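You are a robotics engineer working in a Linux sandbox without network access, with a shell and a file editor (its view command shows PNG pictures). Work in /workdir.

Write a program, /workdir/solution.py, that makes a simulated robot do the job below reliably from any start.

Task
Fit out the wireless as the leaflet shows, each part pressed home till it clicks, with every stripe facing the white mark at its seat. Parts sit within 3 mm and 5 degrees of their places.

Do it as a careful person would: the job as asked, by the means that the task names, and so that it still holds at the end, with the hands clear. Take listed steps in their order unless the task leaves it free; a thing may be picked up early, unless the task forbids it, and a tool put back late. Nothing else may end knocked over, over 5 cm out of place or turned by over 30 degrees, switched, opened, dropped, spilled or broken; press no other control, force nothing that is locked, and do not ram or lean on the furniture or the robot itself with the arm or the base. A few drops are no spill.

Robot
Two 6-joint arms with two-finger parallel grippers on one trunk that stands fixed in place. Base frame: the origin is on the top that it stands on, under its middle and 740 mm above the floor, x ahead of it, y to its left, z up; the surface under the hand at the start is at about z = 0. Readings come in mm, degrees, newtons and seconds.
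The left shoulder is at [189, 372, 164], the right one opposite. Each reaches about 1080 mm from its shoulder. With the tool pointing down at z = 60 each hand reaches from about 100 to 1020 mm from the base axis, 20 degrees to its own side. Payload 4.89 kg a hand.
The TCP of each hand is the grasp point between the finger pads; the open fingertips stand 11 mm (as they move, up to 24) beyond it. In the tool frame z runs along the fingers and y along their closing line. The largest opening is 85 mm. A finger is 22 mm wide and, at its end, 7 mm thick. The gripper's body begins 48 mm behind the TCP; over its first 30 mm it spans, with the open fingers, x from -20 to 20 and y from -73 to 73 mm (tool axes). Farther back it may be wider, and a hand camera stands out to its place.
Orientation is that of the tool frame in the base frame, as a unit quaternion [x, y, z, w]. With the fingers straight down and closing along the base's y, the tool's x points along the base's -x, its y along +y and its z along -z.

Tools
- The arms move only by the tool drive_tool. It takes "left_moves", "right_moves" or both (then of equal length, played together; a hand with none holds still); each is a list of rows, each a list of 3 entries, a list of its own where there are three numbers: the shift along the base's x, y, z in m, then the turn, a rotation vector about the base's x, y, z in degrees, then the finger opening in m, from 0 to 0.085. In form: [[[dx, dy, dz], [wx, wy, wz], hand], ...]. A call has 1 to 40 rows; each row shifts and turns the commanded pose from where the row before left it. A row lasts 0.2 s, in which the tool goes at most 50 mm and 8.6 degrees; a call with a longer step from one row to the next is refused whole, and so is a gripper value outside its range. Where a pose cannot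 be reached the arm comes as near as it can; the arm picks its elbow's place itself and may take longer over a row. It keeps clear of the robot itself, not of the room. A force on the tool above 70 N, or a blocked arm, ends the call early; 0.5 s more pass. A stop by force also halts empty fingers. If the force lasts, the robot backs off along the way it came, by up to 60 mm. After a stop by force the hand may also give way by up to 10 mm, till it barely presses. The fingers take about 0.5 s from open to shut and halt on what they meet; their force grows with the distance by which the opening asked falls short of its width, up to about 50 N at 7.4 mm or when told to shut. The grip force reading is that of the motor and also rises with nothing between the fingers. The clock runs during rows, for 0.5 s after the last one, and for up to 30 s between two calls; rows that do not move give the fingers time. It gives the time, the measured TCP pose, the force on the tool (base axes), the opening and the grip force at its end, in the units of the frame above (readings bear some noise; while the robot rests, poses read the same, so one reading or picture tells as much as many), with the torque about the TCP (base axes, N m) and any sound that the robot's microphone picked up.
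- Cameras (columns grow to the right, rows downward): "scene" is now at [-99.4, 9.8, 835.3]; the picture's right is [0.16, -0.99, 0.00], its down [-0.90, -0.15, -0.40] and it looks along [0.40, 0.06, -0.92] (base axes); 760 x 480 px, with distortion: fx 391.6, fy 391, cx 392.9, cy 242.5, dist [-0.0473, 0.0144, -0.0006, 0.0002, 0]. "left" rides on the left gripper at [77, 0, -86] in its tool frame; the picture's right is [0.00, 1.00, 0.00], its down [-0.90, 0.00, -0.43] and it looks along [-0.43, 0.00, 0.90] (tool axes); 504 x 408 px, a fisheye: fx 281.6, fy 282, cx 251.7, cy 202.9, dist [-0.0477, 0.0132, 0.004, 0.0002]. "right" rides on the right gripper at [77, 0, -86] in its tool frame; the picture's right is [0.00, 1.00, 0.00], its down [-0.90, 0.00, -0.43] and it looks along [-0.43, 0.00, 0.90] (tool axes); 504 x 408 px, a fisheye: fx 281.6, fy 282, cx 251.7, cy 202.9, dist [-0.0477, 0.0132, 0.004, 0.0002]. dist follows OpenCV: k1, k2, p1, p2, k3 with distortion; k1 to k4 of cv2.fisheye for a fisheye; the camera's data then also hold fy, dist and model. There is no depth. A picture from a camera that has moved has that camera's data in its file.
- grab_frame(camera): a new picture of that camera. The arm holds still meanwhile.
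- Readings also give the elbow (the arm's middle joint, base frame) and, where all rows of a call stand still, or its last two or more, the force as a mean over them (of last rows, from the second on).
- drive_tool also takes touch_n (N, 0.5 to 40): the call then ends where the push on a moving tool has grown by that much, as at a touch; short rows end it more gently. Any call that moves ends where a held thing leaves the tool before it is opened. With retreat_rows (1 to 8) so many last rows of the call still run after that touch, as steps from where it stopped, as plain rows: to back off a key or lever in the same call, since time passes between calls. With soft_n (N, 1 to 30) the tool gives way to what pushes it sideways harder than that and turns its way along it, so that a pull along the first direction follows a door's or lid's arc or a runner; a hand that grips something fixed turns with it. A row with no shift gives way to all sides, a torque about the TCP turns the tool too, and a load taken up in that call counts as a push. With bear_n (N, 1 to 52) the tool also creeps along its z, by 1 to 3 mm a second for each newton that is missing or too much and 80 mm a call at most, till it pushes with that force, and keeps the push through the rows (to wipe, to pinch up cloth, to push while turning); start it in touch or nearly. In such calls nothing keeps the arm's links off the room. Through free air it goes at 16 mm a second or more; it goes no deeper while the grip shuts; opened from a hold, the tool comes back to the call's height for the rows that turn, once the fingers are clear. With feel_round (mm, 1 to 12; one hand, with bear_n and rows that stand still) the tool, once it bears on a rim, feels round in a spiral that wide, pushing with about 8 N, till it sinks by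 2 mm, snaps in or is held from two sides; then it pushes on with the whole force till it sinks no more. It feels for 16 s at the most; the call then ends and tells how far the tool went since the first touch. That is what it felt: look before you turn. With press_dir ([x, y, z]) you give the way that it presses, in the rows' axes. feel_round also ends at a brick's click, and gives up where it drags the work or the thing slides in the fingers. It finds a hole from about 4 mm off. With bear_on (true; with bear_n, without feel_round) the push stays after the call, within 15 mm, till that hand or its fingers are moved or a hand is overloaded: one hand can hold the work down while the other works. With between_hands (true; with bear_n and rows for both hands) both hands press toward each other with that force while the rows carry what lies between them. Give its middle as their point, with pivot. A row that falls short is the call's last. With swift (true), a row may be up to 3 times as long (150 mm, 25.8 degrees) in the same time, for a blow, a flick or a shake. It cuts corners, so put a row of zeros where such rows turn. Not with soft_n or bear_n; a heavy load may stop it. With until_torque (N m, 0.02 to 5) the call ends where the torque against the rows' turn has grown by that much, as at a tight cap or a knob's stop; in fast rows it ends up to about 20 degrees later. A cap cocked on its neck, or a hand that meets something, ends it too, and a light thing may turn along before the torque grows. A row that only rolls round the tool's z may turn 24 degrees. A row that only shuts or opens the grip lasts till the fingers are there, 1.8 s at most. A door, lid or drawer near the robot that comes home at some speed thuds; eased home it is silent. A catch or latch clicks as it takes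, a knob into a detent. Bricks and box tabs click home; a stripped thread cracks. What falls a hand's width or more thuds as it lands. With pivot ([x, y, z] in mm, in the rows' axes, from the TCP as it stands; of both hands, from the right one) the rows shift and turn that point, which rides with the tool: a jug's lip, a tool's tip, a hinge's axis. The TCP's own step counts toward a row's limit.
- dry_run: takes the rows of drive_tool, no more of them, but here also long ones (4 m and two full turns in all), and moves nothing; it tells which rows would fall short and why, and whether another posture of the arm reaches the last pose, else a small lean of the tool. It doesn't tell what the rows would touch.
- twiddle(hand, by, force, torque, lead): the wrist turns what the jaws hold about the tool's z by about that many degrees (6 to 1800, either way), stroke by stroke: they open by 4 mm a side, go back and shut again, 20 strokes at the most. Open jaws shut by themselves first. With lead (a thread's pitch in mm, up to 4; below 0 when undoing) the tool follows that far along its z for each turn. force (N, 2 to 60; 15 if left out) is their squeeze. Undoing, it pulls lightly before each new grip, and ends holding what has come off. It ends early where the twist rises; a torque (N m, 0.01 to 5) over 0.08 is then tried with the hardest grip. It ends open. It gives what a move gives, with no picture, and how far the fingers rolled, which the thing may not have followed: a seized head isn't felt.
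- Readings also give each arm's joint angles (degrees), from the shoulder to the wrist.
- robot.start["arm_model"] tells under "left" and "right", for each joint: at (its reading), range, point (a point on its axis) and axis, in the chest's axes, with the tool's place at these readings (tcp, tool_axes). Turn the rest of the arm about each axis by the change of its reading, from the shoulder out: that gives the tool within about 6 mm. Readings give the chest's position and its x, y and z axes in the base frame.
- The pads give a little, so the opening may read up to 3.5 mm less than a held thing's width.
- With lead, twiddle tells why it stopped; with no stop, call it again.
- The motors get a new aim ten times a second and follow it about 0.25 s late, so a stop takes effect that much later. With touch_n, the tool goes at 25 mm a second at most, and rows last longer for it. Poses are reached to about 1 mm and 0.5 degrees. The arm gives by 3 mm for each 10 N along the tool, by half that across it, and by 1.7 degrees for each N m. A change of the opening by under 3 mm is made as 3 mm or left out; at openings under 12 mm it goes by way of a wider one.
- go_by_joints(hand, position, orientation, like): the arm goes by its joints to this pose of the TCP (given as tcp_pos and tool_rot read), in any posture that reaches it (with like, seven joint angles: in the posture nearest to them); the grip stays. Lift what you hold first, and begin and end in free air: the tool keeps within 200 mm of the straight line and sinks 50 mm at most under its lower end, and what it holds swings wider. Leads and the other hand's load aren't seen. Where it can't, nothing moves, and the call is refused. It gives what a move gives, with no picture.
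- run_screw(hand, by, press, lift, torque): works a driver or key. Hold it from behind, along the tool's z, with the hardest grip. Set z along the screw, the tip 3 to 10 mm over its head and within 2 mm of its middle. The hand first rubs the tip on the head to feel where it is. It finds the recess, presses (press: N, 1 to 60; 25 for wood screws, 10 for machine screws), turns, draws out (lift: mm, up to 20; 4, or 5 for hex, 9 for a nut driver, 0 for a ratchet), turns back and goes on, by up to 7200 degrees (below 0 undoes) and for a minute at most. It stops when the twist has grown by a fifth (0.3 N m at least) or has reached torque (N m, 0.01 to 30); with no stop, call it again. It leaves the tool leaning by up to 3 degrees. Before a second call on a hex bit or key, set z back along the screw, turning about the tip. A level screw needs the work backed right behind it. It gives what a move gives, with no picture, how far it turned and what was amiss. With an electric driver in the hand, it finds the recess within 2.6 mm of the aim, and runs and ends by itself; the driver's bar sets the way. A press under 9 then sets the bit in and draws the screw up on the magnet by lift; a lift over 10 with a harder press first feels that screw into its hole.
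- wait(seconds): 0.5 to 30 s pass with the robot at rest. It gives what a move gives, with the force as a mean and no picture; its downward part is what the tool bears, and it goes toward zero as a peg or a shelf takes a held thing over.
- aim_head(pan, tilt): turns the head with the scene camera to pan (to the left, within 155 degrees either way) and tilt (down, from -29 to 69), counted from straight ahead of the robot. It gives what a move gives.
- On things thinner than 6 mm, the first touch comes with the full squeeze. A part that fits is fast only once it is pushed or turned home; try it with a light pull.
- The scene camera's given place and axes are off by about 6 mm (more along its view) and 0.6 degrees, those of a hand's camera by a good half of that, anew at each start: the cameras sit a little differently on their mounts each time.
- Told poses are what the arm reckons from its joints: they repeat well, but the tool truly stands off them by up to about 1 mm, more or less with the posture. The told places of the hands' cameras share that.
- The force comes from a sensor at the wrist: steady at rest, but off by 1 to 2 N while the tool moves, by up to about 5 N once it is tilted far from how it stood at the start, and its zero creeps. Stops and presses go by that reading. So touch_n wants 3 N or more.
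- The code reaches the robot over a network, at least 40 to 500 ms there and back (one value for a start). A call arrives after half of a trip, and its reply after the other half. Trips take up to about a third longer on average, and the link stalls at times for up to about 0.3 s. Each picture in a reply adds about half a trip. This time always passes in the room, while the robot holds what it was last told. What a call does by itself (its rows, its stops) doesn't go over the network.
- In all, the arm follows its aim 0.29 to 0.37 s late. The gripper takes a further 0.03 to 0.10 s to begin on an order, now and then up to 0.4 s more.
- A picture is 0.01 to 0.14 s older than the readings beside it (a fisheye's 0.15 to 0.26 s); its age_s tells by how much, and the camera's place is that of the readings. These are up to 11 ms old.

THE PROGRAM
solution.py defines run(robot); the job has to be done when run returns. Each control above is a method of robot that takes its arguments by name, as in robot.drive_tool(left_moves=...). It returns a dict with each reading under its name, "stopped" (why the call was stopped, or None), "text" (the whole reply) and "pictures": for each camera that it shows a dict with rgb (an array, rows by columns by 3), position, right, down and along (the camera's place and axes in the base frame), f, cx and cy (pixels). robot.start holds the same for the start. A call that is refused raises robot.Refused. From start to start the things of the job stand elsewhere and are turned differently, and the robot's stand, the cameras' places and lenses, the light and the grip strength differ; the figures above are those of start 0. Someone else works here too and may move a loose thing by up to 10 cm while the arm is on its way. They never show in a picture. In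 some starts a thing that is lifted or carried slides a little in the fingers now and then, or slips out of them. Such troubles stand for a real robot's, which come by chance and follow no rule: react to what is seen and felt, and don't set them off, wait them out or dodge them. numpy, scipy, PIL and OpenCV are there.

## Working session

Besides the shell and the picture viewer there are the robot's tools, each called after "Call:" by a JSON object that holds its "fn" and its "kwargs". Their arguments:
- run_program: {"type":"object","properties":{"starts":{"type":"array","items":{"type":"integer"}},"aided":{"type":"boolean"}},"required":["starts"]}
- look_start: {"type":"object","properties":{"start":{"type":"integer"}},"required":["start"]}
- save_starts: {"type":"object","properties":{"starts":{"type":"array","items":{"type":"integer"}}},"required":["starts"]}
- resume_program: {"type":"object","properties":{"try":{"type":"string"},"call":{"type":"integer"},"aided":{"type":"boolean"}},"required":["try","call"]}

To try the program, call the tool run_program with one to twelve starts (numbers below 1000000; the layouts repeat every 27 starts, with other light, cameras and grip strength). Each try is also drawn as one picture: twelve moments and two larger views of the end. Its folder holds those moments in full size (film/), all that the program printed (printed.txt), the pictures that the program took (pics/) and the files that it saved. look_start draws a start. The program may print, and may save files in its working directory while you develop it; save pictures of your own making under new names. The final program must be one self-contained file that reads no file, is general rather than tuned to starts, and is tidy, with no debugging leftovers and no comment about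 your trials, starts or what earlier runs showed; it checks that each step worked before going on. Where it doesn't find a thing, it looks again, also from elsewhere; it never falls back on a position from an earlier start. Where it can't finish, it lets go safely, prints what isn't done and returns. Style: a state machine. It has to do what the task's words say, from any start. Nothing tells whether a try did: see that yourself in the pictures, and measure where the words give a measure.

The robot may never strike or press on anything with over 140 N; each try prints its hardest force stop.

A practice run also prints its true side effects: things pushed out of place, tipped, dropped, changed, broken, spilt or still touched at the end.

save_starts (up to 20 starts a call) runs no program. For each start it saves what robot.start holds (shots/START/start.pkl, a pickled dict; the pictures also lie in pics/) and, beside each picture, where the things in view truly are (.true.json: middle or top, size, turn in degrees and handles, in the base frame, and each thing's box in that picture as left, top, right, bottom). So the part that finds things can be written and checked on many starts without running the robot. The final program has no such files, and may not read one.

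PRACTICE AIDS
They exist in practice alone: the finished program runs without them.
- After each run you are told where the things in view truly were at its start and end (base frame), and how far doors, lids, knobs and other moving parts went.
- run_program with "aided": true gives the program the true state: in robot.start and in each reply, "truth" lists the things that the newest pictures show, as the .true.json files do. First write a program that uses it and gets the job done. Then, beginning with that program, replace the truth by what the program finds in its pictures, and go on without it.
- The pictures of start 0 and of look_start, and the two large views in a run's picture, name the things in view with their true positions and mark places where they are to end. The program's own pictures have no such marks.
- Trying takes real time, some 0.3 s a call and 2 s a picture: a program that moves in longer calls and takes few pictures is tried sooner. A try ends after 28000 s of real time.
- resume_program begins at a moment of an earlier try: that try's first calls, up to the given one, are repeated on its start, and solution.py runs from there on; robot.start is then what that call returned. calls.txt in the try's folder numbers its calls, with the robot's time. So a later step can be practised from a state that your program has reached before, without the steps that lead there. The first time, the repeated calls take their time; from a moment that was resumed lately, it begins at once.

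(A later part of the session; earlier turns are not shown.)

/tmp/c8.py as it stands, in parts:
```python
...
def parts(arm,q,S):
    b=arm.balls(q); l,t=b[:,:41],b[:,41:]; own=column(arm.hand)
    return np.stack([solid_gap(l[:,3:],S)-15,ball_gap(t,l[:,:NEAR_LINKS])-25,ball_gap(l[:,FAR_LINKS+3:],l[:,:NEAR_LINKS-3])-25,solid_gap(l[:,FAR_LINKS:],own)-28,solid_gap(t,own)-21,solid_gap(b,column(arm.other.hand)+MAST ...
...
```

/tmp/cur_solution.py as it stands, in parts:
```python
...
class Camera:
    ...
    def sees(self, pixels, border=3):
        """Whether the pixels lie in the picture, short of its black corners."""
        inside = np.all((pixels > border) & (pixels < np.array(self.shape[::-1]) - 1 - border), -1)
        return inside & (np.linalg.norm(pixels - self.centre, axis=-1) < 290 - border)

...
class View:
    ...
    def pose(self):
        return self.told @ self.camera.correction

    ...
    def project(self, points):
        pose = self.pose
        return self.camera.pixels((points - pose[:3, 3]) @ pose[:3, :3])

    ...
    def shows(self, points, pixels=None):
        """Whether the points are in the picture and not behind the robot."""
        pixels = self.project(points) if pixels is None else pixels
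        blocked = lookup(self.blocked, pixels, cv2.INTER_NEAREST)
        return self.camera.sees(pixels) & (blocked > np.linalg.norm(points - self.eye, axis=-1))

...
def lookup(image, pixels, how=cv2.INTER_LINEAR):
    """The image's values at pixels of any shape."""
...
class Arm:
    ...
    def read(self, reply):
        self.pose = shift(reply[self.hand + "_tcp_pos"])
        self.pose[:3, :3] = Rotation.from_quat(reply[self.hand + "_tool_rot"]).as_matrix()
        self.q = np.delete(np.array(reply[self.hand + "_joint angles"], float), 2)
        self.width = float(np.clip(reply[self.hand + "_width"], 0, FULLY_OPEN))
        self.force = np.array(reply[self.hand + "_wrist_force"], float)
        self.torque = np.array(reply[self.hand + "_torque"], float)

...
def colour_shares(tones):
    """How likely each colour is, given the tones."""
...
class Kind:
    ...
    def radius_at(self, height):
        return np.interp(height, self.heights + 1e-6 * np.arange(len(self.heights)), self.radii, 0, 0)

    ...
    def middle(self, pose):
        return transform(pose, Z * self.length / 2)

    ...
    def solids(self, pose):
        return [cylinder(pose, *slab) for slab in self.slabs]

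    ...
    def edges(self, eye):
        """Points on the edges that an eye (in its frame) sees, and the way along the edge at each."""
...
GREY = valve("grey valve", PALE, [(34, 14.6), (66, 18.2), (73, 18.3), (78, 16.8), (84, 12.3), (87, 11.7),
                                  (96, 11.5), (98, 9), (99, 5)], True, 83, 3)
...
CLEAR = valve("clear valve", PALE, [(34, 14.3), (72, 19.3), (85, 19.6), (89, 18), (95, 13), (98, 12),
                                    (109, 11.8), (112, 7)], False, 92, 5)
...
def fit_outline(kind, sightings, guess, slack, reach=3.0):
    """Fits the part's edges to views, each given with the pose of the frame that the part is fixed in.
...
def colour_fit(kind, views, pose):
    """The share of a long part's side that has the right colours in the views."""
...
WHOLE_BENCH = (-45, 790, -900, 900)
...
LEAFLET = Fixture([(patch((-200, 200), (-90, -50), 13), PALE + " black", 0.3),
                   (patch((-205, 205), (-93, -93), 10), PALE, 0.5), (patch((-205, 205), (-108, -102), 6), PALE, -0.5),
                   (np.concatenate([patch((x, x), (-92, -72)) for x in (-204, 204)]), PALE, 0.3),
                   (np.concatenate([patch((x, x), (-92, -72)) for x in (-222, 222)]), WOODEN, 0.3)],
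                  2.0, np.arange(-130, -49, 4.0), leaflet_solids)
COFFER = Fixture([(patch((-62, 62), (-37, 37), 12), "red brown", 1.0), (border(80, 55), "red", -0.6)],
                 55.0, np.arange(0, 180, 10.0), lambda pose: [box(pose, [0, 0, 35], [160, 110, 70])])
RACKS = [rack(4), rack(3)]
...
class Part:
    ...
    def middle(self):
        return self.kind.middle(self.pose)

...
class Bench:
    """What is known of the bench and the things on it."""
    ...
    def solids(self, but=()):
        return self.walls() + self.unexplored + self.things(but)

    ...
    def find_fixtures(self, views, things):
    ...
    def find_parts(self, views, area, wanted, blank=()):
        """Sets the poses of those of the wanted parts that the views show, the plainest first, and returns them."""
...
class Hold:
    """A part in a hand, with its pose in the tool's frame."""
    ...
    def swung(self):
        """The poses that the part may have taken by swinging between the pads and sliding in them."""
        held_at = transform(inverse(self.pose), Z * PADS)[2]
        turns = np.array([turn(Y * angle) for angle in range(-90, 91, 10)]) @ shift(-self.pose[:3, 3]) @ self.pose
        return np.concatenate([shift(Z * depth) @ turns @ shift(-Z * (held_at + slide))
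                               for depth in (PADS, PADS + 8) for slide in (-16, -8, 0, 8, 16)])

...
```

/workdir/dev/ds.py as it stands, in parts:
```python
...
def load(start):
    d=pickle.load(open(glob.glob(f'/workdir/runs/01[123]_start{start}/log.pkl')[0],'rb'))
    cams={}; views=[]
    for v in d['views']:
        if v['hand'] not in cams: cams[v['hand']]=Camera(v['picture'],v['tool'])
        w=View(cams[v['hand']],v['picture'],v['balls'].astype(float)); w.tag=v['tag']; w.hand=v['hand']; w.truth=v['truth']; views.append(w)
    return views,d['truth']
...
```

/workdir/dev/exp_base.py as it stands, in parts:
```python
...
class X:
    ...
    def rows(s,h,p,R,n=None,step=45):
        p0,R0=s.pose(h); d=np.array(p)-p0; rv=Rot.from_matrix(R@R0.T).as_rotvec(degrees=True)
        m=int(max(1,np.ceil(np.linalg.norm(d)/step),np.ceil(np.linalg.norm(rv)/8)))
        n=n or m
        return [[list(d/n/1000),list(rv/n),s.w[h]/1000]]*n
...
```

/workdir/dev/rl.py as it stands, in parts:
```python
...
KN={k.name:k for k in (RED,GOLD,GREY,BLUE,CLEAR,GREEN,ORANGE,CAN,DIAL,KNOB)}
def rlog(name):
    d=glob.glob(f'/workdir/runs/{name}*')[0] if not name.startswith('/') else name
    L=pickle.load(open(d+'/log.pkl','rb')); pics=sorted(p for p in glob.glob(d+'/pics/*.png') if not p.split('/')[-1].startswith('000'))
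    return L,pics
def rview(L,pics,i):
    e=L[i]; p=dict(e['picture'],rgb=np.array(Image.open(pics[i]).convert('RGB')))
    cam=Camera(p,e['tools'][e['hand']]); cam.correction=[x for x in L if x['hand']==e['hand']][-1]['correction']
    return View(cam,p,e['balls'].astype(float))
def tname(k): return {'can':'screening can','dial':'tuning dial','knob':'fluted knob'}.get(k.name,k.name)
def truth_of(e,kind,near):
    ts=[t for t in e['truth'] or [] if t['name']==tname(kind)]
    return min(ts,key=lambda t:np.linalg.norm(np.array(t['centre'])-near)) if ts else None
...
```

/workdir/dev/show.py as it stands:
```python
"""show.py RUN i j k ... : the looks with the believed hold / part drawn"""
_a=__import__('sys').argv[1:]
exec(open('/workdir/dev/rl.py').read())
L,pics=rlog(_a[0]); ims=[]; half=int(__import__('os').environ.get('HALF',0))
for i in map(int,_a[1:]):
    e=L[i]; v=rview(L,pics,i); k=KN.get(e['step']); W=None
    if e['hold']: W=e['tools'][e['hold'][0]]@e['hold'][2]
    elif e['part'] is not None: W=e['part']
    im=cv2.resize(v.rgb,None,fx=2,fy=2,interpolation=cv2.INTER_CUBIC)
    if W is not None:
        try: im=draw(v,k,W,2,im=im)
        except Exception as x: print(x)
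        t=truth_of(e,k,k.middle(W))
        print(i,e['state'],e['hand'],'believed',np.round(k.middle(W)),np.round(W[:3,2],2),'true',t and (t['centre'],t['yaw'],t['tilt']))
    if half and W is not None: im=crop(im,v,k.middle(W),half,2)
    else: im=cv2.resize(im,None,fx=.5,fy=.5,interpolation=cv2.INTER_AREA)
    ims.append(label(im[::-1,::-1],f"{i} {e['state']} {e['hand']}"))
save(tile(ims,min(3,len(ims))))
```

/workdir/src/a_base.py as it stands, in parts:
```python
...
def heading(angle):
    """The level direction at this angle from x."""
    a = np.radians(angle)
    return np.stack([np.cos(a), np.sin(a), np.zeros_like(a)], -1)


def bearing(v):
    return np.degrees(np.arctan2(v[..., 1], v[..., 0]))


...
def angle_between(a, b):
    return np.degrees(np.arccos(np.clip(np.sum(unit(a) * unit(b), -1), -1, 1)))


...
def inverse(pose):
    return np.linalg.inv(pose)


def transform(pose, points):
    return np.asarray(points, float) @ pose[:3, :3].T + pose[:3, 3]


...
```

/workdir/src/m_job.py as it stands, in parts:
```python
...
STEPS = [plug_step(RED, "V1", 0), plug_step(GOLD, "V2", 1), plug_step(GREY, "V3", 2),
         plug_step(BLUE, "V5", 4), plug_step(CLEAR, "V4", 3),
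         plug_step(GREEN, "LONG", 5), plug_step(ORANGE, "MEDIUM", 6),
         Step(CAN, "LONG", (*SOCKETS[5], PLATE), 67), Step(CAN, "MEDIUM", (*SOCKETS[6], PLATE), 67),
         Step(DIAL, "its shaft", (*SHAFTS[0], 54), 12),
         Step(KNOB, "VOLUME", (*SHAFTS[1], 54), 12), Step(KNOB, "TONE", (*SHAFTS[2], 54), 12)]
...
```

```bash
cd /workdir; python3 dev/summ.py 022 | sed -E 's/ k-?[0-9.]+//g' | cut -c1-420
```

```text
== 022_start37
red va #19 s h12.6 h2.3 K0.6 F28. i-0.2 T+1
gold v #30 s h2.4 K2.0 F28.8 i0.7 T+1
grey v #41 s h12.3 h12.3 felt -1.5 [-1.5 -0.3] snap i-0.9 T+0
blue v #52 s m1.57 h13.4 h13.4 felt 1.0 [-3.6 1.9] K1.6 F14.1 i3.5 T+3
clear  #63 |#65 swung? 0.55 8| s h3.0 K0.4 F24.1 i0.9 T+1
green  #74 s h16.9 h16.9 felt 4.7 [-1.9 0.4] K-0.1 F22.5 i-0.6 T+0
orange #85 s h1.8 K2.5 F33.9 i0.7/0.53 T+1
can    #96 h1.1 F25.3 i0.0 T-140
can    #107 h16.1 h16.1 felt 2.2 [ 3.9 -0.7] F27.8 i0.0 T-99
dial   #119 h0.9 sk 2.4 [-0.5 0.8 3.6] a3.8 a0.2 F33.2 i-1.1 T-1
knob   #126 h8.5 h8.8 felt 0.6 [ 0.9 -1.2] F31.5 i0.0 T+94
knob   #131 h-0.5 F28.7 i0.0 T+173
       #136
== 022_start38
red va #17 s h1.4 K0.3 F26.6 i-0.3 T+1
gold v #28 s h0.9 K-0.2 F29.5 i-0.2 T+1
grey v #39 s h1.8 K1.1 F21.7 i0.9 T+2
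blue v #50 s h1.5 K0.6 F25.6 i0.9 T+1
clear  #61 |#62 swung? 0.47 8| s PASS_BACK |#69 swung? 0.55 49| |#69 pass_back: the clear valve has swung in the hand| v0.06 |#71 swung? 0.45 69| |#71 measure: the clear valve is not where it should be in the hand| LAY_DOWN PASS_BACK |#73 swung? 0.55 8| |#73 pass_back: the other hand did not get the clear valve| v0.18 |#75 swung? 0.48 11| |#75 measure: the clear valve is not where it should be in the hand| v0.19 |#77
green  #90 s h1.2 K0.6 F35.8 i-0.2/0.52 T+0
orange #101 s h0.9 K0.7 F41.2 i1.2 T+0
can    #112 h0.8 i0.0 T-30
can    #123 h1.4 F23.5 i0.0 T+120
dial   #137 h1.5 sk 2.8 [-0.6 -1.1 5.8] a-0.2 F25.1 i0.0 T+0
knob   #143 h-0.0 F32. i0.0 T+81
knob   #148 h0.9 F25.1 i0.0 T-134
       #153
== 022_start39
red va #18 s h1.6 i-1.7 T-1
gold v #29 s h2.1 K-4.2 F32.9 i0.3 T+0
grey v #40 s h2.3 K1.5 F31.8 i0.8 T+1
blue v #51 s h14.8 h14.8 felt 1.0 [-0.2 -0.1] snap i-0.7 T-1
clear  #63 s h3.1 K-1.3 F24.4 i-0.6 T-1
green  #74 s h2.0 K-0.3 F41.1 i-0.8 T-1
orange #85 s h18.0 h8.3 h8.3 K1.5 F33.1 i1.8 T+0
can    #97 h2.2 i0.0 T+40
can    #108 h2.1 F17.3 i0.0/0.48 T-180
dial   #119 h10.0 h8.6 h1.7 sk 3.2 [-0.7 0.2 3.4] a-1.1 F33.2 i1.5 T+2
knob   #125 h-1.6 F40.9 i0.0 T-15
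knob   #130 h1.5 F34.6 i0.0 T-166
       #135
== 022_start40
red va #18 s h1.3 K0.1 F32.9 i-1.1 T-1
gold v #29 s h1.4 K1.4 F31.8 i0.5 T+1
grey v #40 s h2.6 K1.5 F31.7 i1.5 T+1
blue v #51 s h2.7 K-0.1 F21.7 i0.5 T+0
clear  #62 |#63 swung? 0.47 31| |#64 pass_to_top: the hands touched| |#68 swung? 0.53 1| |#68 pass_to_top: the hands touched| LAY_DOWN |#71 swung? 0.51 1| |#72 swung? 0.56 4| s h0.5 K1.4 F22.1 i0.1 T+1
green  #81 s h1.3 K0.6 F24.3 i0.4 T+0
orange #93 s h1.7 K1.8 F30.5 i0.6 T+1
can    #105 h0.8 F17.8 i0.0 T+0
can    #116 h13.8 h13.7 felt -1.1 [1.5 0.5] snap i0.0 T+99
dial   #129 h1.5 sk 2.9 [0.4 0.3 3.2] a0.6 F20.6 i-1.2 T-1
knob   #135 h1.5 F19.2 i0.0 T-85
knob   #140 h0.9 F26.2 i0.0 T-109
       #145
== 022_start41
red va #17 s h1.7 K-1.2 F35.3 i-0.4 T+0
gold v #28 s h2.6 K-0.4 F28.3 i-0.3 T+0
grey v #39 s h2.9 K1.5 F25.8 i0.9 T+1
blue v #50 s h12.3 h2.8 K-0.5 F24.1 i1.2 T+1
clear  #61 s m0.73 h2.0 K-0.3 F24.5 i-0.3 T+0
green  #72 s h2.0 K-0.6 F20.8 i-0.9 T+0
orange #83 s h2.0 K0.3 F42.7 i0.9 T+0
can    #94 h7.6 h7.6 TAMP F29.5 i0.0 T-157
can    #106 h0.1 F18.8 i0.0 T-100
dial   #118 h1.5 sk 2.7 [-0.9 1.1 3.5] a5.1 a-0.1 F44.2 i-0.9 T-1
knob   #125 |#126 grasp: a finger met something beside the knob|
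knob   #133 |#134 grasp: a finger met something beside the knob|
       #141 |#141 Not done: knob at VOLUME| |#141 Not done: knob at TONE|
== 022_start42
red va #19 s h2.1 K0.6 F24.6 i0.6 T+1
gold v #30 s h2.5 K-0.4 F20.6 i-1.1 T-1
grey v #41 |#41 approach: no free way for the right arm| |#41 SHORT left hand out of reach, approached as far as the arm can: row 26 (row 26: the arm would meet the robot's body; sho| s h1.6 K-0.4 F27.5 i-0.7 T+0
blue v #52 |#54 swung? 0.49 1| s h1.5 K0.2 F27. i0.0 T+0
clear  #63 s h1.3 K1.8 F28.6 i0.8 T+0
green  #74 s h3.4 K-0.3 F25.4 i-0.1 T+0
orange #85 s h11.1 h1.7 K1.0 F26.6 i2.2 T+1
can    #96 h1.8 F28.4 i0.0 T-30
can    #107 h1.8 F15. i0.0 T+70
dial   #119 h1.4 sk 3.8 [-0.4 -0.4 3.1] a-2.3 a-0.5 F34.7 i0.4 T+0
knob   #126 |#126 approach: the knob is not where it was| SEARCH SEARCH h0.1 F27.3 i0.0 T+17
knob   #145 h9.3 h9.2 felt 1.7 [-0.2 -1.8] F31.8 i0.0 T-36
       #150
== 022_start43
red va #17 s h2.0 K1.8 F34.4 i0.8 T+1
gold v #28 s h1.3 K0.4 F24.3 i-0.0 T+0
grey v #39 |#39 SHORT left hand out of reach, approached as far as the arm can: row 30 (row 30: the arm would meet the robot's body; sho| s h1.5 K1.3 F21.8 i0.9 T+1
blue v #50 s h1.6 K-0.4 F26.9 i1.3 T+0
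clear  #61 s h1.7 K0.8 F28.7 i0.5 T+0
green  #72 s h11.6 h10.5 h1.7 K-2.8 F26.3 i-1.3 T-1
orange #83 s h1.7 K2.3 F28.4 i1.1 T+1
can    #94 h0.8 F27.5 i0.0 T+79
can    #105 h13.8 h0.7 F18.2 i0.0 T-140
dial   #117 h1.6 sk 3.1 [-0.6 0.6 5.5] a-2.0 a0.1 F38.8 i-0.6 T-1
knob   #124 h0.9 F25.9 i0.0 T-25
knob   #129 h7.7 h4.1 TAMP i0.0 T-17
       #134
== 022_start44
red va #17 s h2.2 K0.7 F25.5 i0.2 T+1
gold v #28 s h2.4 K-1.0 F31.7 i-0.3 T+0
grey v #39 s h1.9 K0.2 F32.3 i-0.7 T+0
blue v #50 s h3.1 K0.3 F21.4 i1.6 T+1
clear  #61 |#62 swung? 0.47 1| |#63 swung? 0.52 1| s h3.7 K-0.3 F31.1 i-0.0 T+0
green  #72 s h0.8 K-0.6 F24.6 i-1.8 T+0
orange #83 s h1.8 K0.7 F33. i1.2 T+1
can    #94 h1.6 F15.9 i0.0 T+170
can    #105 h1.2 F16.2 i0.0 T+79
dial   #116 h1.6 sk 3.3 [-0.9 0.4 2.7] a-1.3 a0.1 F30.4 i0.4 T+0
knob   #123 h9.0 h0.8 F33.6 i0.0 T+31
knob   #128 h10.3 h10.2 felt 1.4 [-0.7 -0.8] F34.6 i0.0 T-45
       #133
```

```bash
cd /workdir && HALF=120 python3 dev/show.py 022_start41 125 126 127 133 134 135; grep -n "" runs/022_start41/trace.txt | tail -70 | head -14; tail -n 100 runs/022_start41/calls.txt | head -14
```

```text
125 approach right believed [268. 357.   9.] [0. 0. 1.] true ([419.0, 583.0, 9.0], -63.0, 0)
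126 approach right believed [265. 360.   9.] [0. 0. 1.] true ([419.0, 583.0, 9.0], -63.0, 0)
127 approach right believed [265. 360.   9.] [ 0. -0.  1.] true ([419.0, 583.0, 9.0], -63.0, 0)
133 approach right believed [265. 360.   9.] [ 0. -0.  1.] true ([419.0, 583.0, 9.0], -63.0, 0)
134 approach right believed [265. 360.   9.] [ 0. -0.  1.] true ([419.0, 583.0, 9.0], -63.0, 0)
135 approach right believed [265. 360.   9.] [ 0. -0.  1.] true ([419.0, 583.0, 9.0], -63.0, 0)
273:[1107s cpu44 #125] next_step knob
274:[1107s cpu44 #125] approach 
275:[1119s cpu45 #126] grasp 
276:grasp: a finger met something beside the knob
277:[1124s cpu45 #126] recover 
278:[1127s cpu45 #126] approach 
279:[1129s cpu45 #127] grasp 
280:grasp: a finger met something beside the knob
281:[1134s cpu45 #127] recover 
282:[1137s cpu45 #127] approach 
283:[1138s cpu45 #128] grasp 
284:grasp: a finger met something beside the knob
285:[1143s cpu45 #128] recover 
286:[1146s cpu45 #128] approach 
559 1135.1 s drive_tool
560 1136.6 s drive_tool
561 1138.3 s drive_tool
562 1138.4 s grab_frame
563 1139.9 s drive_tool
564 1141.1 s drive_tool
565 1143.3 s drive_tool
566 1144.5 s drive_tool
567 1146.1 s drive_tool
568 1147.8 s drive_tool
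569 1147.9 s grab_frame
570 1149.5 s drive_tool
571 1150.6 s drive_tool
572 1152.8 s drive_tool
```

View /workdir/v/a.png

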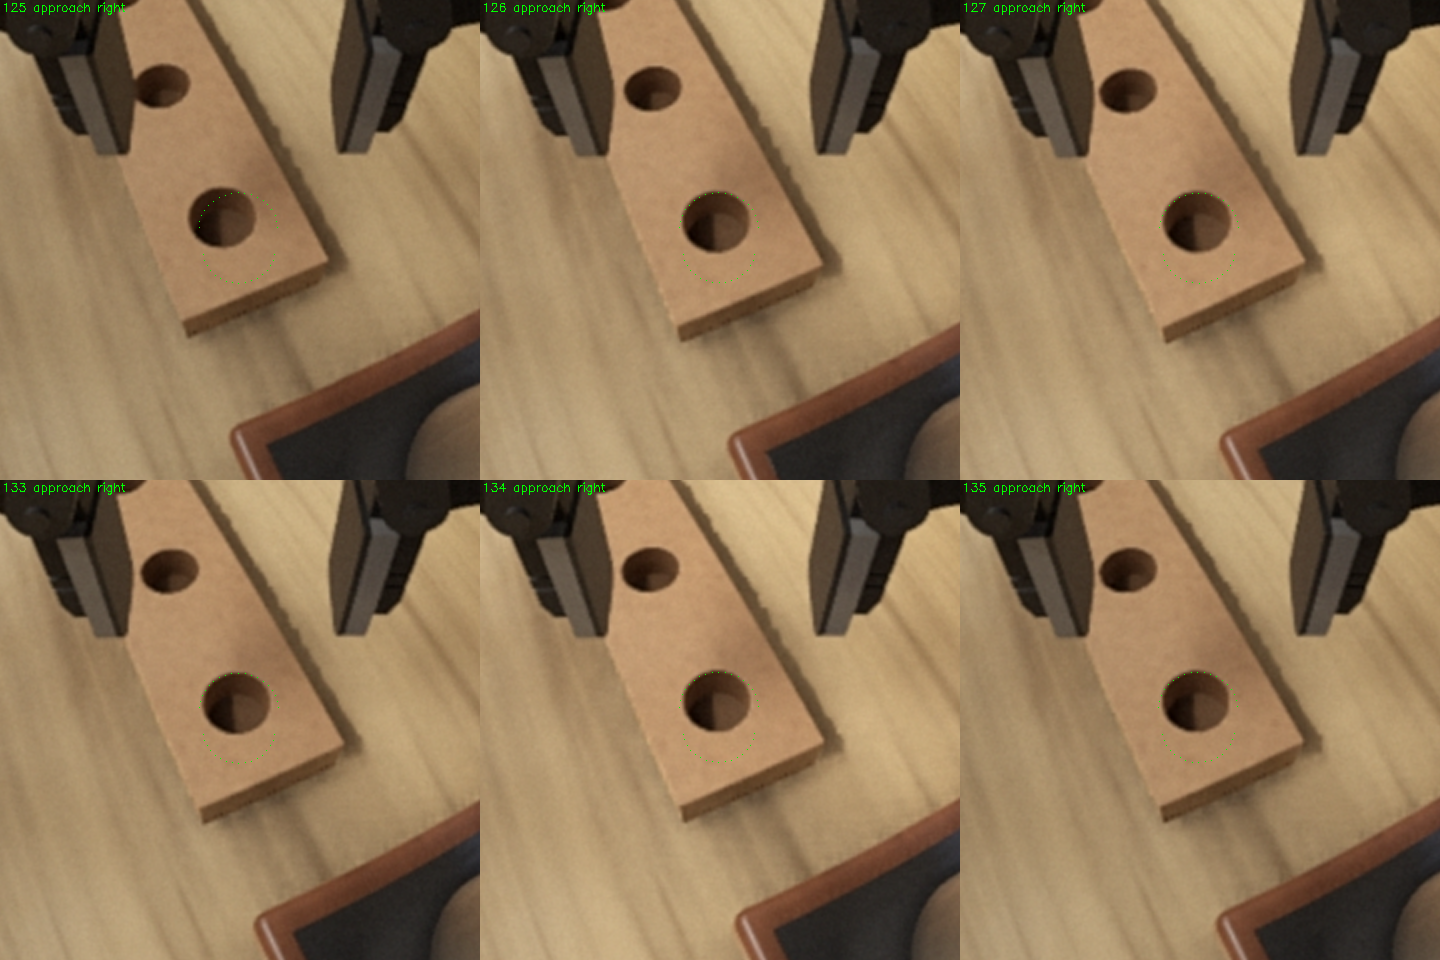

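```bash
cd /workdir && sed -n 60,111p src/f_sight.py; cat > dev/resurvey.py <<'EOF'
"""resurvey.py RUN... : the survey again on the logged views, against the truth"""
_a=__import__('sys').argv[1:]
exec(open('/workdir/dev/rl.py').read())
def survey_of(d):
    L,pics=rlog(d); idx=[i for i,e in enumerate(L) if e['state']=='survey']; views=[rview(L,pics,i) for i in idx]
    T={}
    for i in idx:
        for t in L[i]['truth'] or []: T[(t['name'],round(t['centre'][0]/15),round(t['centre'][1]/15))]=t
    b=Bench(); b.case=L[idx[-1]+1]['case']; b.parts=[Part(s.kind) for s in STEPS]
    return b,views,list(T.values())
if __name__=='__main__':
  for d in sorted(sum([glob.glob(f'/workdir/runs/{a}*') for a in _a],[])):
    b,views,T=survey_of(d); b.find_fixtures(views,[LEAFLET,COFFER]+RACKS); b.find_parts(views,WHOLE_BENCH,b.parts); out=[]
    for r,n in zip(RACKS,('long valve rack','short valve rack')):
        t=[t for t in T if t['name']==n]
        if r not in b.fixtures: out.append(n+' MISSING'); continue
        s=r.solids(b.fixtures[r])[0].pose
        if t:
            e=np.linalg.norm(s[:2,3]-t[0]['centre'][:2])
            if e>8: out.append(f"{n} at {np.round(s[:2,3])} true {t[0]['centre']}")
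    for p in b.parts:
        ts=[t for t in T if t['name']==tname(p.kind)]
        if p.pose is None: out.append(p.kind.name+' MISSING'); continue
        e=min([np.linalg.norm(p.middle[:2]-t['centre'][:2]) for t in ts],default=99)
        if e>10: out.append(f'{p.kind.name} {np.round(p.middle[:2])} off {e:.0f} score {p.score:.2f}')
    print(d[-11:],[round(p.score,2) for p in b.parts[-3:]],out,flush=True)
EOF
python3 dev/resurvey.py 021 022
```

```text
                pixels = view.project(points)
                seen = view.shows(points, pixels)
                for solid in hiding:
                    seen &= ~solid.hides(view.eye, points)
                weight = seen * ((view.eye[2] - height) / distance[near]) ** 8 * (400 / distance[near]) ** 5
                weight *= np.where(lookup(view.rgb, pixels)[:, 0] > 250, 0.1, 1.0)
                total[near] += lookup(view.tones, pixels) * weight[:, None]
                weights[near] += weight
        self.seen = np.pad(weights[1:-1, 1:-1] > 0, 1)
        self.tones = total / (weights[..., None] + 1e-12)
        self.shares = {name: share * self.seen for name, share in colour_shares(self.tones).items()}

    def layer(self, colours):
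        return sum(self.shares[name] for name in colours.split())

    def scores(self, pattern, places):
        """How well a pattern (points, colours, weight) fits at each of the places (x, y, yaw)."""
        along = heading(places[:, 2]).astype(np.float32)[:, None, :2] / self.step
        centres = ((places[:, None, :2] - self.origin) / self.step).astype(np.float32)
        score = 0.0
        for points, colours, weight in pattern:
            points = points.astype(np.float32)
            pixels = centres + along * points[:, :1] + along[..., ::-1] * np.float32([-1, 1]) * points[:, 1:]
            score = score + weight * lookup(self.layer(colours), pixels).mean(1)
        return score

    def best(self, pattern, spacing, yaws):
        """The score and the place (x, y, yaw) where the pattern fits best; its origin has its first colour."""
        stride = max(1, round(spacing / self.step))
        likely = cv2.blur(self.layer(pattern[0][1]), (2 * stride + 1,) * 2)[::stride, ::stride].ravel()
        order = np.argsort(-likely)[:min(4000, max(1, np.sum(likely > 0.2)))]
        centres = self.cells[::stride, ::stride, :2].reshape(-1, 2)[order]
        places = np.concatenate([np.repeat(centres, len(yaws), 0), np.tile(yaws, len(centres))[:, None]], 1)
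        sparse = [(points[np.linspace(0, len(points) - 1, 11).astype(int)], *rest) for points, *rest in pattern]
        for stage, count in ((sparse, 1500), (pattern, 8)):
            places = places[np.argsort(-self.scores(stage, places))[:count]]
        steps = np.array(list(itertools.product((-1, 0, 1), repeat=3))) * [spacing, spacing, np.ptp(yaws[:2])]
        for scale in (0.6, 0.6, 0.4, 0.25, 0.12):
            trials = places[:, None] + scale * steps
            scores = self.scores(pattern, trials.reshape(-1, 3)).reshape(len(places), -1)
            places = trials[np.arange(len(places)), scores.argmax(1)]
        return scores.max(), places[scores.max(1).argmax()]

    def erase(self, solids, margin=0.0):
        """Blanks the cells in the solids."""
        for solid in solids:
            extent = np.abs(solid.pose[:3, :3]) @ solid.half + margin
            low, high = (np.maximum((solid.pose[:3, 3] + side * extent)[:2] - self.origin, 0) / self.step for side in (-1, 1))
            window = np.s_[int(low[1]):int(high[1]) + 2, int(low[0]):int(high[0]) + 2]
            inside = solid.distance(self.cells[window]) < margin
            for share in self.shares.values():
                share[window][inside] = 0
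021_start27 [np.float64(0.75), np.float64(1.41), np.float64(1.36)] []
021_start28 [np.float64(1.34), np.float64(1.47), np.float64(1.47)] []
021_start32 [np.float64(1.36), np.float64(1.4), np.float64(1.41)] []
021_start33 [np.float64(1.23), np.float64(1.44), np.float64(1.3)] []
021_start34 [np.float64(1.23), np.float64(1.47), np.float64(1.39)] []
021_start35 [np.float64(1.22), np.float64(1.47), np.float64(1.44)] []
022_start37 [np.float64(1.39), np.float64(1.48), np.float64(1.48)] []
022_start38 [np.float64(1.55), np.float64(1.38), np.float64(1.36)] []
022_start39 [np.float64(1.51), np.float64(1.49), np.float64(1.29)] []
022_start40 [np.float64(1.25), np.float64(1.47), np.float64(1.16)] []
022_start41 [np.float64(1.27), np.float64(1.47), np.float64(1.4)] ['long valve rack at [ 263. -197.] true [266.0, 450.0, 11.0]', 'short valve rack at [266. 481.] true [266.0, -165.0, 11.0]']
022_start42 [np.float64(1.22), np.float64(1.45), np.float64(1.43)] []
022_start43 [np.float64(1.2), np.float64(1.49), np.float64(1.46)] []
022_start44 [np.float64(1.28), np.float64(1.44), np.float64(1.38)] []
```

```bash
cd /workdir && awk '/next_step clear/{f=1} /next_step green/{f=0} f' runs/022_start38/trace.txt | grep -v "^  push\|TEXT\|^key" | cut -c1-130 | head -80; HALF=130 python3 dev/show.py 022_start38 62 63 64 65 69 70 71 72 73 74 75 76
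```

```text
[576s cpu24 #61] next_step clear valve
[576s cpu24 #61] approach 
[588s cpu25 #62] grasp 
  swung? 0.47 8
[600s cpu25 #63] pass_to_top 
[626s cpu26 #65] measure 
  sight 0.67
  sight 0.79
  sight 0.7
  sight 0.68
stripes [[65.63, 0.23], [47.94, 0.24], [28.0, 1.02]] expected 100.0 seen 100.3 1.37
misfit 0.01
[645s cpu27 #69] come_over_seat 
[645s cpu27 #69] pass_back 
  swung? 0.55 49
pass_back: the clear valve has swung in the hand
[653s cpu28 #71] recover 
[656s cpu28 #71] measure 
  sight 0.06
  swung? 0.45 69
measure: the clear valve is not where it should be in the hand
[670s cpu29 #73] recover 
[673s cpu29 #73] lay_down 
[673s cpu29 #73] pass_back 
  swung? 0.55 8
pass_back: the other hand did not get the clear valve
[709s cpu30 #75] recover 
[710s cpu30 #75] measure 
  sight 0.18
  swung? 0.48 11
measure: the clear valve is not where it should be in the hand
[730s cpu32 #77] recover 
[733s cpu32 #77] measure 
  sight 0.19
  swung? 0.51 55
measure: the clear valve is not where it should be in the hand
[739s cpu34 #79] recover 
[742s cpu34 #79] lay_down 
[742s cpu34 #79] pass_back 
  swung? 0.48 5
[768s cpu36 #81] pass_to_top 
  swung? 0.51 4
[792s cpu37 #83] measure 
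  sight 0.6
  sight 0.56
  sight 0.57
  sight 0.59
stripes [[111.72, 1.21], [51.5, 0.01], [87.6, 0.06]] expected 85.0 seen 83.6 1.12
misfit 0.17
[817s cpu38 #87] come_over_seat 
[831s cpu39 #88] lower 
touch at 2.5 [1.  0.1 2. ] 
[844s cpu39 #89] align 
[862s cpu39 #89] press 
[872s cpu39 #89] inspect 
inspect clear valve 0.76 [-0.  -1.   1.5] -1.8
   TRUTH [-0.2 -0.   0. ] yaw -1.0 tilt 0
62 grasp left believed [  61. -203.   88.] [-0.55 -0.83  0.1 ] true ([62.0, -203.0, 88.0], 174.0, 85)
63 pass_to_top left believed [336.  69. 159.] [ 0.45 -0.54  0.71] true ([344.0, 70.0, 157.0], -8.0, 49)
64 pass_to_top right believed [336.  69. 159.] [ 0.45 -0.54  0.71] true ([344.0, 70.0, 157.0], -8.0, 49)
65 measure left believed [342.  69. 160.] [ 0.47 -0.55  0.69] true ([339.0, 71.0, 158.0], -10.0, 47)
69 pass_back right believed [336.  70. 159.] [ 0.45 -0.54  0.71] true ([336.0, 70.0, 159.0], -51.0, 45)
70 pass_back left believed [336.  70. 159.] [ 0.45 -0.54  0.71] true ([336.0, 70.0, 159.0], -51.0, 45)
71 measure left believed [332.  41. 151.] [0.44 0.31 0.84] true ([335.0, 70.0, 160.0], -7.0, 42)
72 measure right believed [332.  41. 151.] [0.44 0.31 0.84] true ([335.0, 70.0, 160.0], -7.0, 42)
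73 pass_back right believed [326.  54. 148.] [ 0.29 -0.81  0.5 ] true ([336.0, 28.0, 136.0], -169.0, 12)
74 pass_back left believed [326.  54. 148.] [ 0.29 -0.81  0.5 ] true ([336.0, 28.0, 136.0], -169.0, 12)
75 measure left believed [257.  58. 170.] [ 0.86 -0.3   0.41] true ([275.0, 52.0, 155.0], -122.0, 24)
76 measure right believed [257.  58. 170.] [ 0.86 -0.3   0.41] true ([275.0, 52.0, 155.0], -122.0, 24)
```

View /workdir/v/a.png

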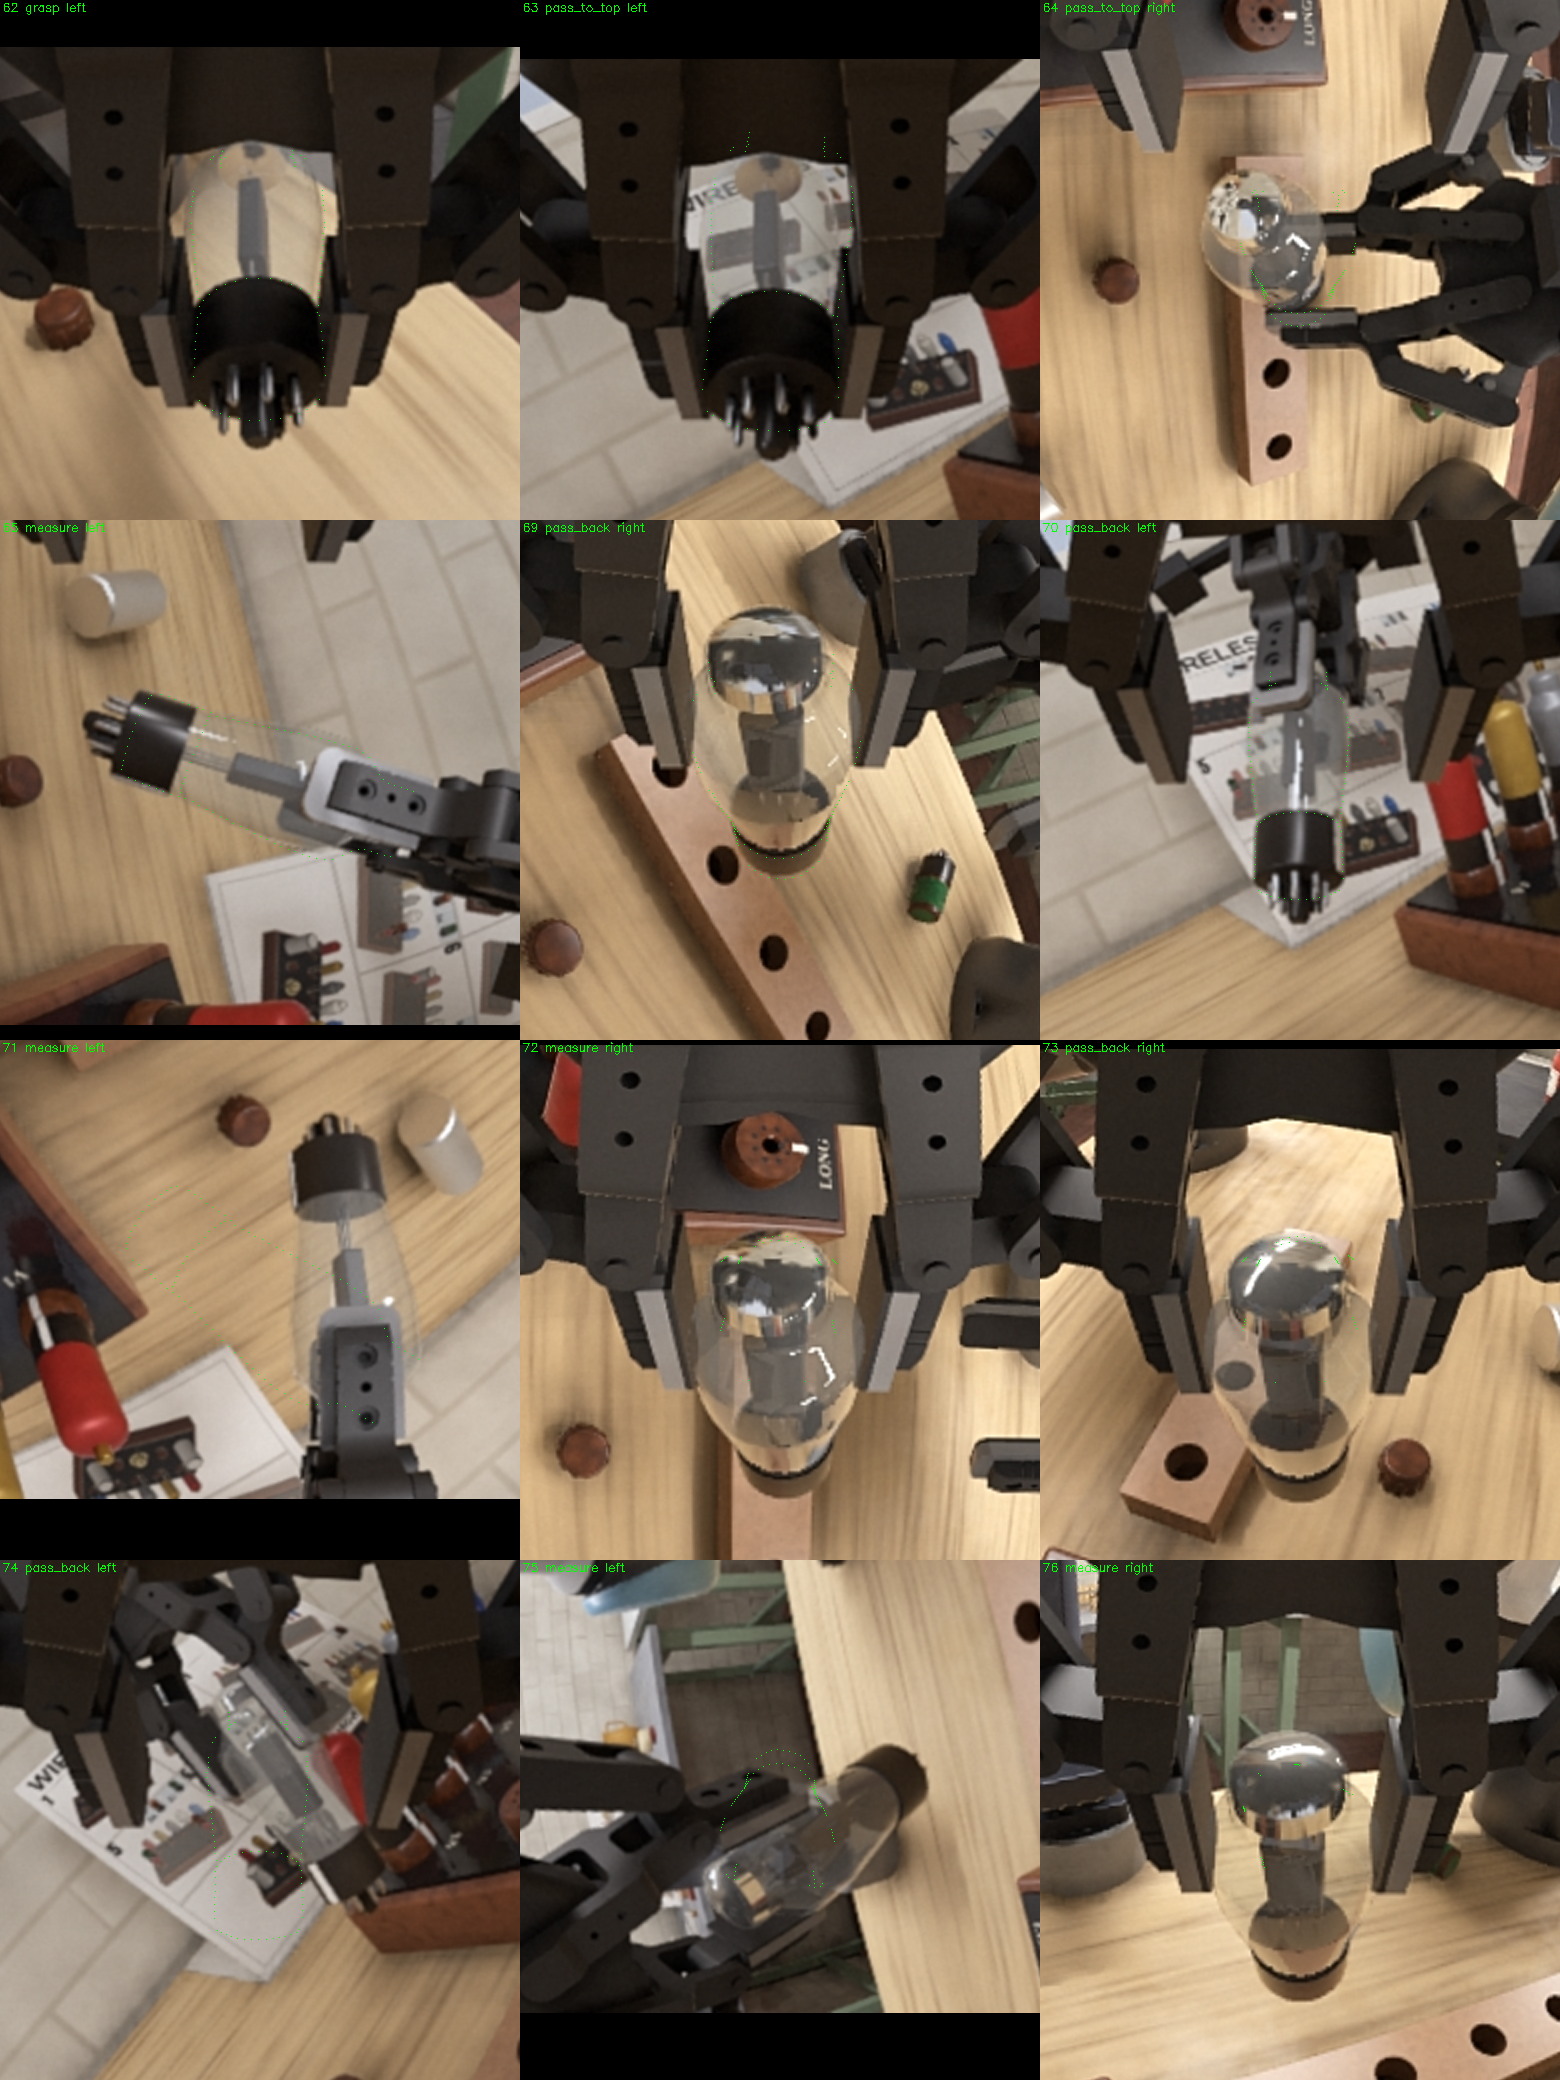

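```bash
cd /workdir && cat > dev/holdset.py <<'EOF'
"""in-hand views with their true pose (fit that agrees with the truth) -> dev/holdset.pkl (indices only)"""
_a=__import__('sys').argv[1:]
exec(open('/workdir/dev/rl.py').read())
class A: pass
def mkhold(e,pose):
    a=A(); a.pose=e['tools'][e['hold'][0]]; return Hold(a,KN[e['step']],pose,30,False)
if __name__=='__main__':
  out=[]
  for d in sorted(sum([glob.glob(f'/workdir/runs/{a}*') for a in _a],[])):
    L,pics=rlog(d); n=0
    for i,e in enumerate(L):
        if not e['hold'] or e['state'] not in('grasp','pass_to_top','pass_back','measure') or not KN[e['step']].lies: continue
        two=e['state'].startswith('pass')
        if two and e['hand']!=e['hold'][0] or e['state']=='measure' and (e['hand']==e['hold'][0] or L[i-1]['state']=='measure' and L[i-1]['hand']==e['hand'] and e['step']!='clear valve'): continue
        idx=[i,i+1] if two else [i]; vs=[rview(L,pics,j) for j in idx]; h=mkhold(e,e['hold'][2]); k=h.kind
        t=truth_of(e,k,k.middle(h.place)) or truth_of(L[idx[-1]],k,k.middle(h.place))
        if not t: continue
        def err(p):
            W=h.arm.pose@p; return np.linalg.norm(k.middle(W)-t['centre'])+.5*abs(angle_between(W[:3,2],Z)-t['tilt'])
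        p=fit_outline(k,[(v,h.arm.pose) for v in vs],h.pose,(3,3,4,4,4),reach=4.)[0]
        if err(p)>5:
            gs=sorted([h.pose]+list(h.swung()),key=err)[:6]
            p=min([p]+[fit_outline(k,[(v,h.arm.pose) for v in vs],g,(4,4,6,6,6),reach=4.)[0] for g in gs],key=err)
        out.append(dict(run=d,idx=idx,true=p,err=err(p),kind=k.name,state=e['state'],off=angle_between(p[:3,2],h.pose[:3,2])))
        if out[-1]['off']>12 or err(p)>6: print(d[-7:],idx,k.name,e['state'],'off',round(out[-1]['off']),'err',round(err(p),1))
  pickle.dump(out,open('/workdir/dev/holdset.pkl','wb')); print(len(out))
EOF
python3 dev/holdset.py 021 022
```

```text
start27 [98] can grasp off 3 err 7.3
start32 [41] grey valve grasp off 65 err 1.8
start32 [42, 43] grey valve pass_to_top off 66 err 1.3
start32 [68] clear valve grasp off 64 err 2.9
start32 [69, 70] clear valve pass_to_top off 67 err 1.1
start33 [18] red valve grasp off 19 err 1.1
start37 [64] clear valve grasp off 3 err 6.2
start38 [71] clear valve measure off 49 err 1.7
start38 [73, 74] clear valve pass_back off 51 err 3.1
start38 [75] clear valve measure off 43 err 1.5
start38 [77] clear valve measure off 55 err 2.3
start40 [64, 65] clear valve pass_to_top off 31 err 1.2
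start40 [66, 67] clear valve pass_to_top off 28 err 1.2
start40 [68, 69] clear valve pass_to_top off 32 err 4.1
450
```

```bash
cd /workdir && cat > /tmp/h1.py <<'EOF'
__name__='x'
exec(open('/workdir/dev/holdset.py').read())
D=pickle.load(open('/workdir/dev/holdset.pkl','rb')); rows=[]; cache={}
rng=np.random.default_rng(0)
for n,it in enumerate(D):
    k=KN[it['kind']]
    if it['err']>5 or not k.plugs or (k not in(CLEAR,GREY) and n%3): continue
    if it['run'] not in cache: cache={it['run']:rlog(it['run'])}
    L,pics=cache[it['run']]; vs=[rview(L,pics,j) for j in it['idx']]; h=mkhold(L[it['idx'][0]],it['true'])
    sg=[(v,h.arm.pose) for v in vs]
    gs=sorted(h.swung(),key=lambda g:-colour_fit(k,vs,h.arm.pose@g))
    c=[fit_outline(k,sg,it['true'],(3,3,4,4,4),reach=4.)]+[fit_outline(k,sg,g,(4,4,6,6,6),reach=4.) for g in gs[:10]+[gs[i] for i in rng.integers(10,120,5)]]
    rows.append((n,c))
pickle.dump(rows,open('/tmp/cands.pkl','wb')); print(len(rows))
EOF
time python3 /tmp/h1.py
```

```text
216
real	1m15.272s
user	1m14.967s
sys	0m0.472s
```

```bash
cd /workdir && cat > /tmp/h2.py <<'EOF'
__name__='x'
exec(open('/workdir/dev/holdset.py').read())
D=pickle.load(open('/workdir/dev/holdset.pkl','rb')); rows=pickle.load(open('/tmp/cands.pkl','rb')); cache={}; F=[]
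def feats(k,vs,W):
    out=[]
    acc={n:[] for n in('base','basefree','body','bodyblack','anode','flank','tip')}
    for v in vs:
        eye=transform(inverse(W),v.eye); o=heading(bearing(eye)+np.arange(-50,51,25))
        def sh(pts):
            pts=transform(W,pts.reshape(-1,3)); px=v.project(pts); ok=v.shows(pts,px); free=lookup(v.blocked,px,cv2.INTER_NEAREST)>=5000
            return colour_shares(lookup(v.tones,px)),ok,free
        s,ok,fr=sh(o*15+np.arange(17,33,3.)[:,None,None]*Z); acc['base']+=list(s['black'][ok]); acc['basefree']+=list(s['black'][ok&fr])
        hs=np.arange(39,k.crown-5,5.)[:,None,None]
        s,ok,fr=sh(o*k.radius_at(hs)+hs*Z); acc['body']+=list(sum(s[c] for c in k.colour.split())[ok]); acc['bodyblack']+=list(s['black'][ok&fr])
        s,ok,fr=sh(np.arange(54,82,2.)[:,None]*Z); acc['anode']+=list((s['black']+s['grey'])[ok&fr])
        side=heading(bearing(eye)+np.array([-90,90]))
        s,ok,fr=sh(side*20+np.arange(15,34,3.)[:,None,None]*Z); acc['flank']+=list(s['black'][ok&fr])
    return {n:(float(np.sum(a)),len(a)) for n,a in acc.items()}
for n,c in rows:
    it=D[n]; k=KN[it['kind']]
    if it['run'] not in cache: cache={it['run']:rlog(it['run'])}
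    L,pics=cache[it['run']]; vs=[rview(L,pics,j) for j in it['idx']]; h=mkhold(L[it['idx'][0]],it['true']); r=[]
    for p,share in c:
        W=h.arm.pose@p; f=feats(k,vs,W); f.update(share=share,old=colour_fit(k,vs,W),ang=angle_between(p[:3,2],it['true'][:3,2]),d=np.linalg.norm(k.middle(p)-k.middle(it['true'])))
        f['nedge']=0
        for v in vs:
            pts=transform(W,k.edges(transform(inverse(W),v.eye))[0]); px=v.project(pts)
            f['nedge']+=int((v.camera.sees(px,6)&(lookup(v.blocked,px,cv2.INTER_NEAREST)>np.linalg.norm(pts-v.eye,axis=1)+20)).sum())
        r.append(f)
    F.append((it['kind'],it['state'],it['run'][-7:],it['idx'],r))
pickle.dump(F,open('/tmp/feats.pkl','wb'))
EOF
time python3 /tmp/h2.py; cat > /tmp/h3.py <<'EOF'
import pickle,numpy as np,collections
F=pickle.load(open('/tmp/feats.pkl','rb'))
m=lambda f,n,c:f[n][0]/max(f[n][1],c)
def show(name,score):
    print(name)
    G=collections.defaultdict(list)
    for k,s,run,idx,r in F:
        w=[score(f,k) for f in r if f['ang']>15]
        G[(k if k in('clear valve','grey valve') else 'other',s[:4])].append((score(r[0],k),max(w,default=0)))
    for g in sorted(G):
        a=np.array(G[g]); print('  ',g,len(a),'true',np.round(np.percentile(a[:,0],[0,10,50]),2),'wrong',np.round(np.percentile(a[:,1],[50,90,100]),2),'margin',np.round(np.sort(a[:,0]-a[:,1])[:3],2))
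if __name__=='__main__':
    show('old',lambda f,k:(f['share']+f['old'])/2)
    for n,c in(('base',10),('basefree',10),('body',15),('bodyblack',15),('anode',8),('flank',6)):
        t=[m(r[0],n,c) for k,s,_,_,r in F if k=='clear valve']; w=[m(f,n,c) for k,s,_,_,r in F if k=='clear valve' for f in r if f['ang']>15]
        print(n,np.round(np.percentile(t,[0,10,50,90]),2),np.round(np.percentile(w,[10,50,90,100]),2))
    for n in('share','nedge'):
        t=[r[0][n] for k,s,_,_,r in F if k=='clear valve']; w=[f[n] for k,s,_,_,r in F if k=='clear valve' for f in r if f['ang']>15]
        print(n,np.round(np.percentile(t,[0,10,50,90]),2),np.round(np.percentile(w,[10,50,90,100]),2))
EOF
python3 /tmp/h3.py
```

```text
old
   ('clear valve', 'gras') 17 true [0.29 0.45 0.63] wrong [0.6  0.76 0.78] margin [-0.15 -0.1  -0.07]
   ('clear valve', 'meas') 62 true [0.51 0.62 0.74] wrong [0.53 0.67 0.76] margin [-0.01  0.06  0.07]
   ('clear valve', 'pass') 22 true [0.48 0.5  0.58] wrong [0.54 0.62 0.63] margin [-0.05 -0.05 -0.03]
   ('grey valve', 'gras') 15 true [0.28 0.69 0.78] wrong [0.65 0.71 0.75] margin [-0.05  0.06  0.08]
   ('grey valve', 'meas') 14 true [0.76 0.83 0.9 ] wrong [0.54 0.67 0.76] margin [0.17 0.17 0.21]
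   ('grey valve', 'pass') 15 true [0.56 0.64 0.76] wrong [0.58 0.67 0.68] margin [0.02 0.02 0.05]
   ('other', 'gras') 40 true [0.53 0.68 0.83] wrong [0.61 0.77 0.83] margin [-0.09 -0.03  0.01]
   ('other', 'meas') 7 true [0.83 0.86 0.9 ] wrong [0.72 0.79 0.81] margin [0.12 0.13 0.14]
   ('other', 'pass') 24 true [0.52 0.63 0.79] wrong [0.54 0.6  0.62] margin [0.04 0.07 0.09]
base [0.02 0.44 0.72 0.94] [0.   0.37 0.73 0.92]
basefree [0.02 0.39 0.72 0.94] [0.   0.32 0.74 0.93]
body [0.1  0.28 0.63 0.96] [0.27 0.63 0.9  1.  ]
bodyblack [0.   0.   0.01 0.08] [0.   0.04 0.23 0.72]
anode [0.   0.09 0.57 0.91] [0.   0.33 0.91 1.  ]
flank [0.  0.  0.  0.2] [0.   0.   0.4  0.96]
share [0.44 0.55 0.72 0.84] [0.2  0.35 0.48 0.74]
nedge [ 51.  66.  79. 146.] [ 49.   86.  129.6 176. ]
real	0m13.696s
user	0m13.561s
sys	0m0.320s
```

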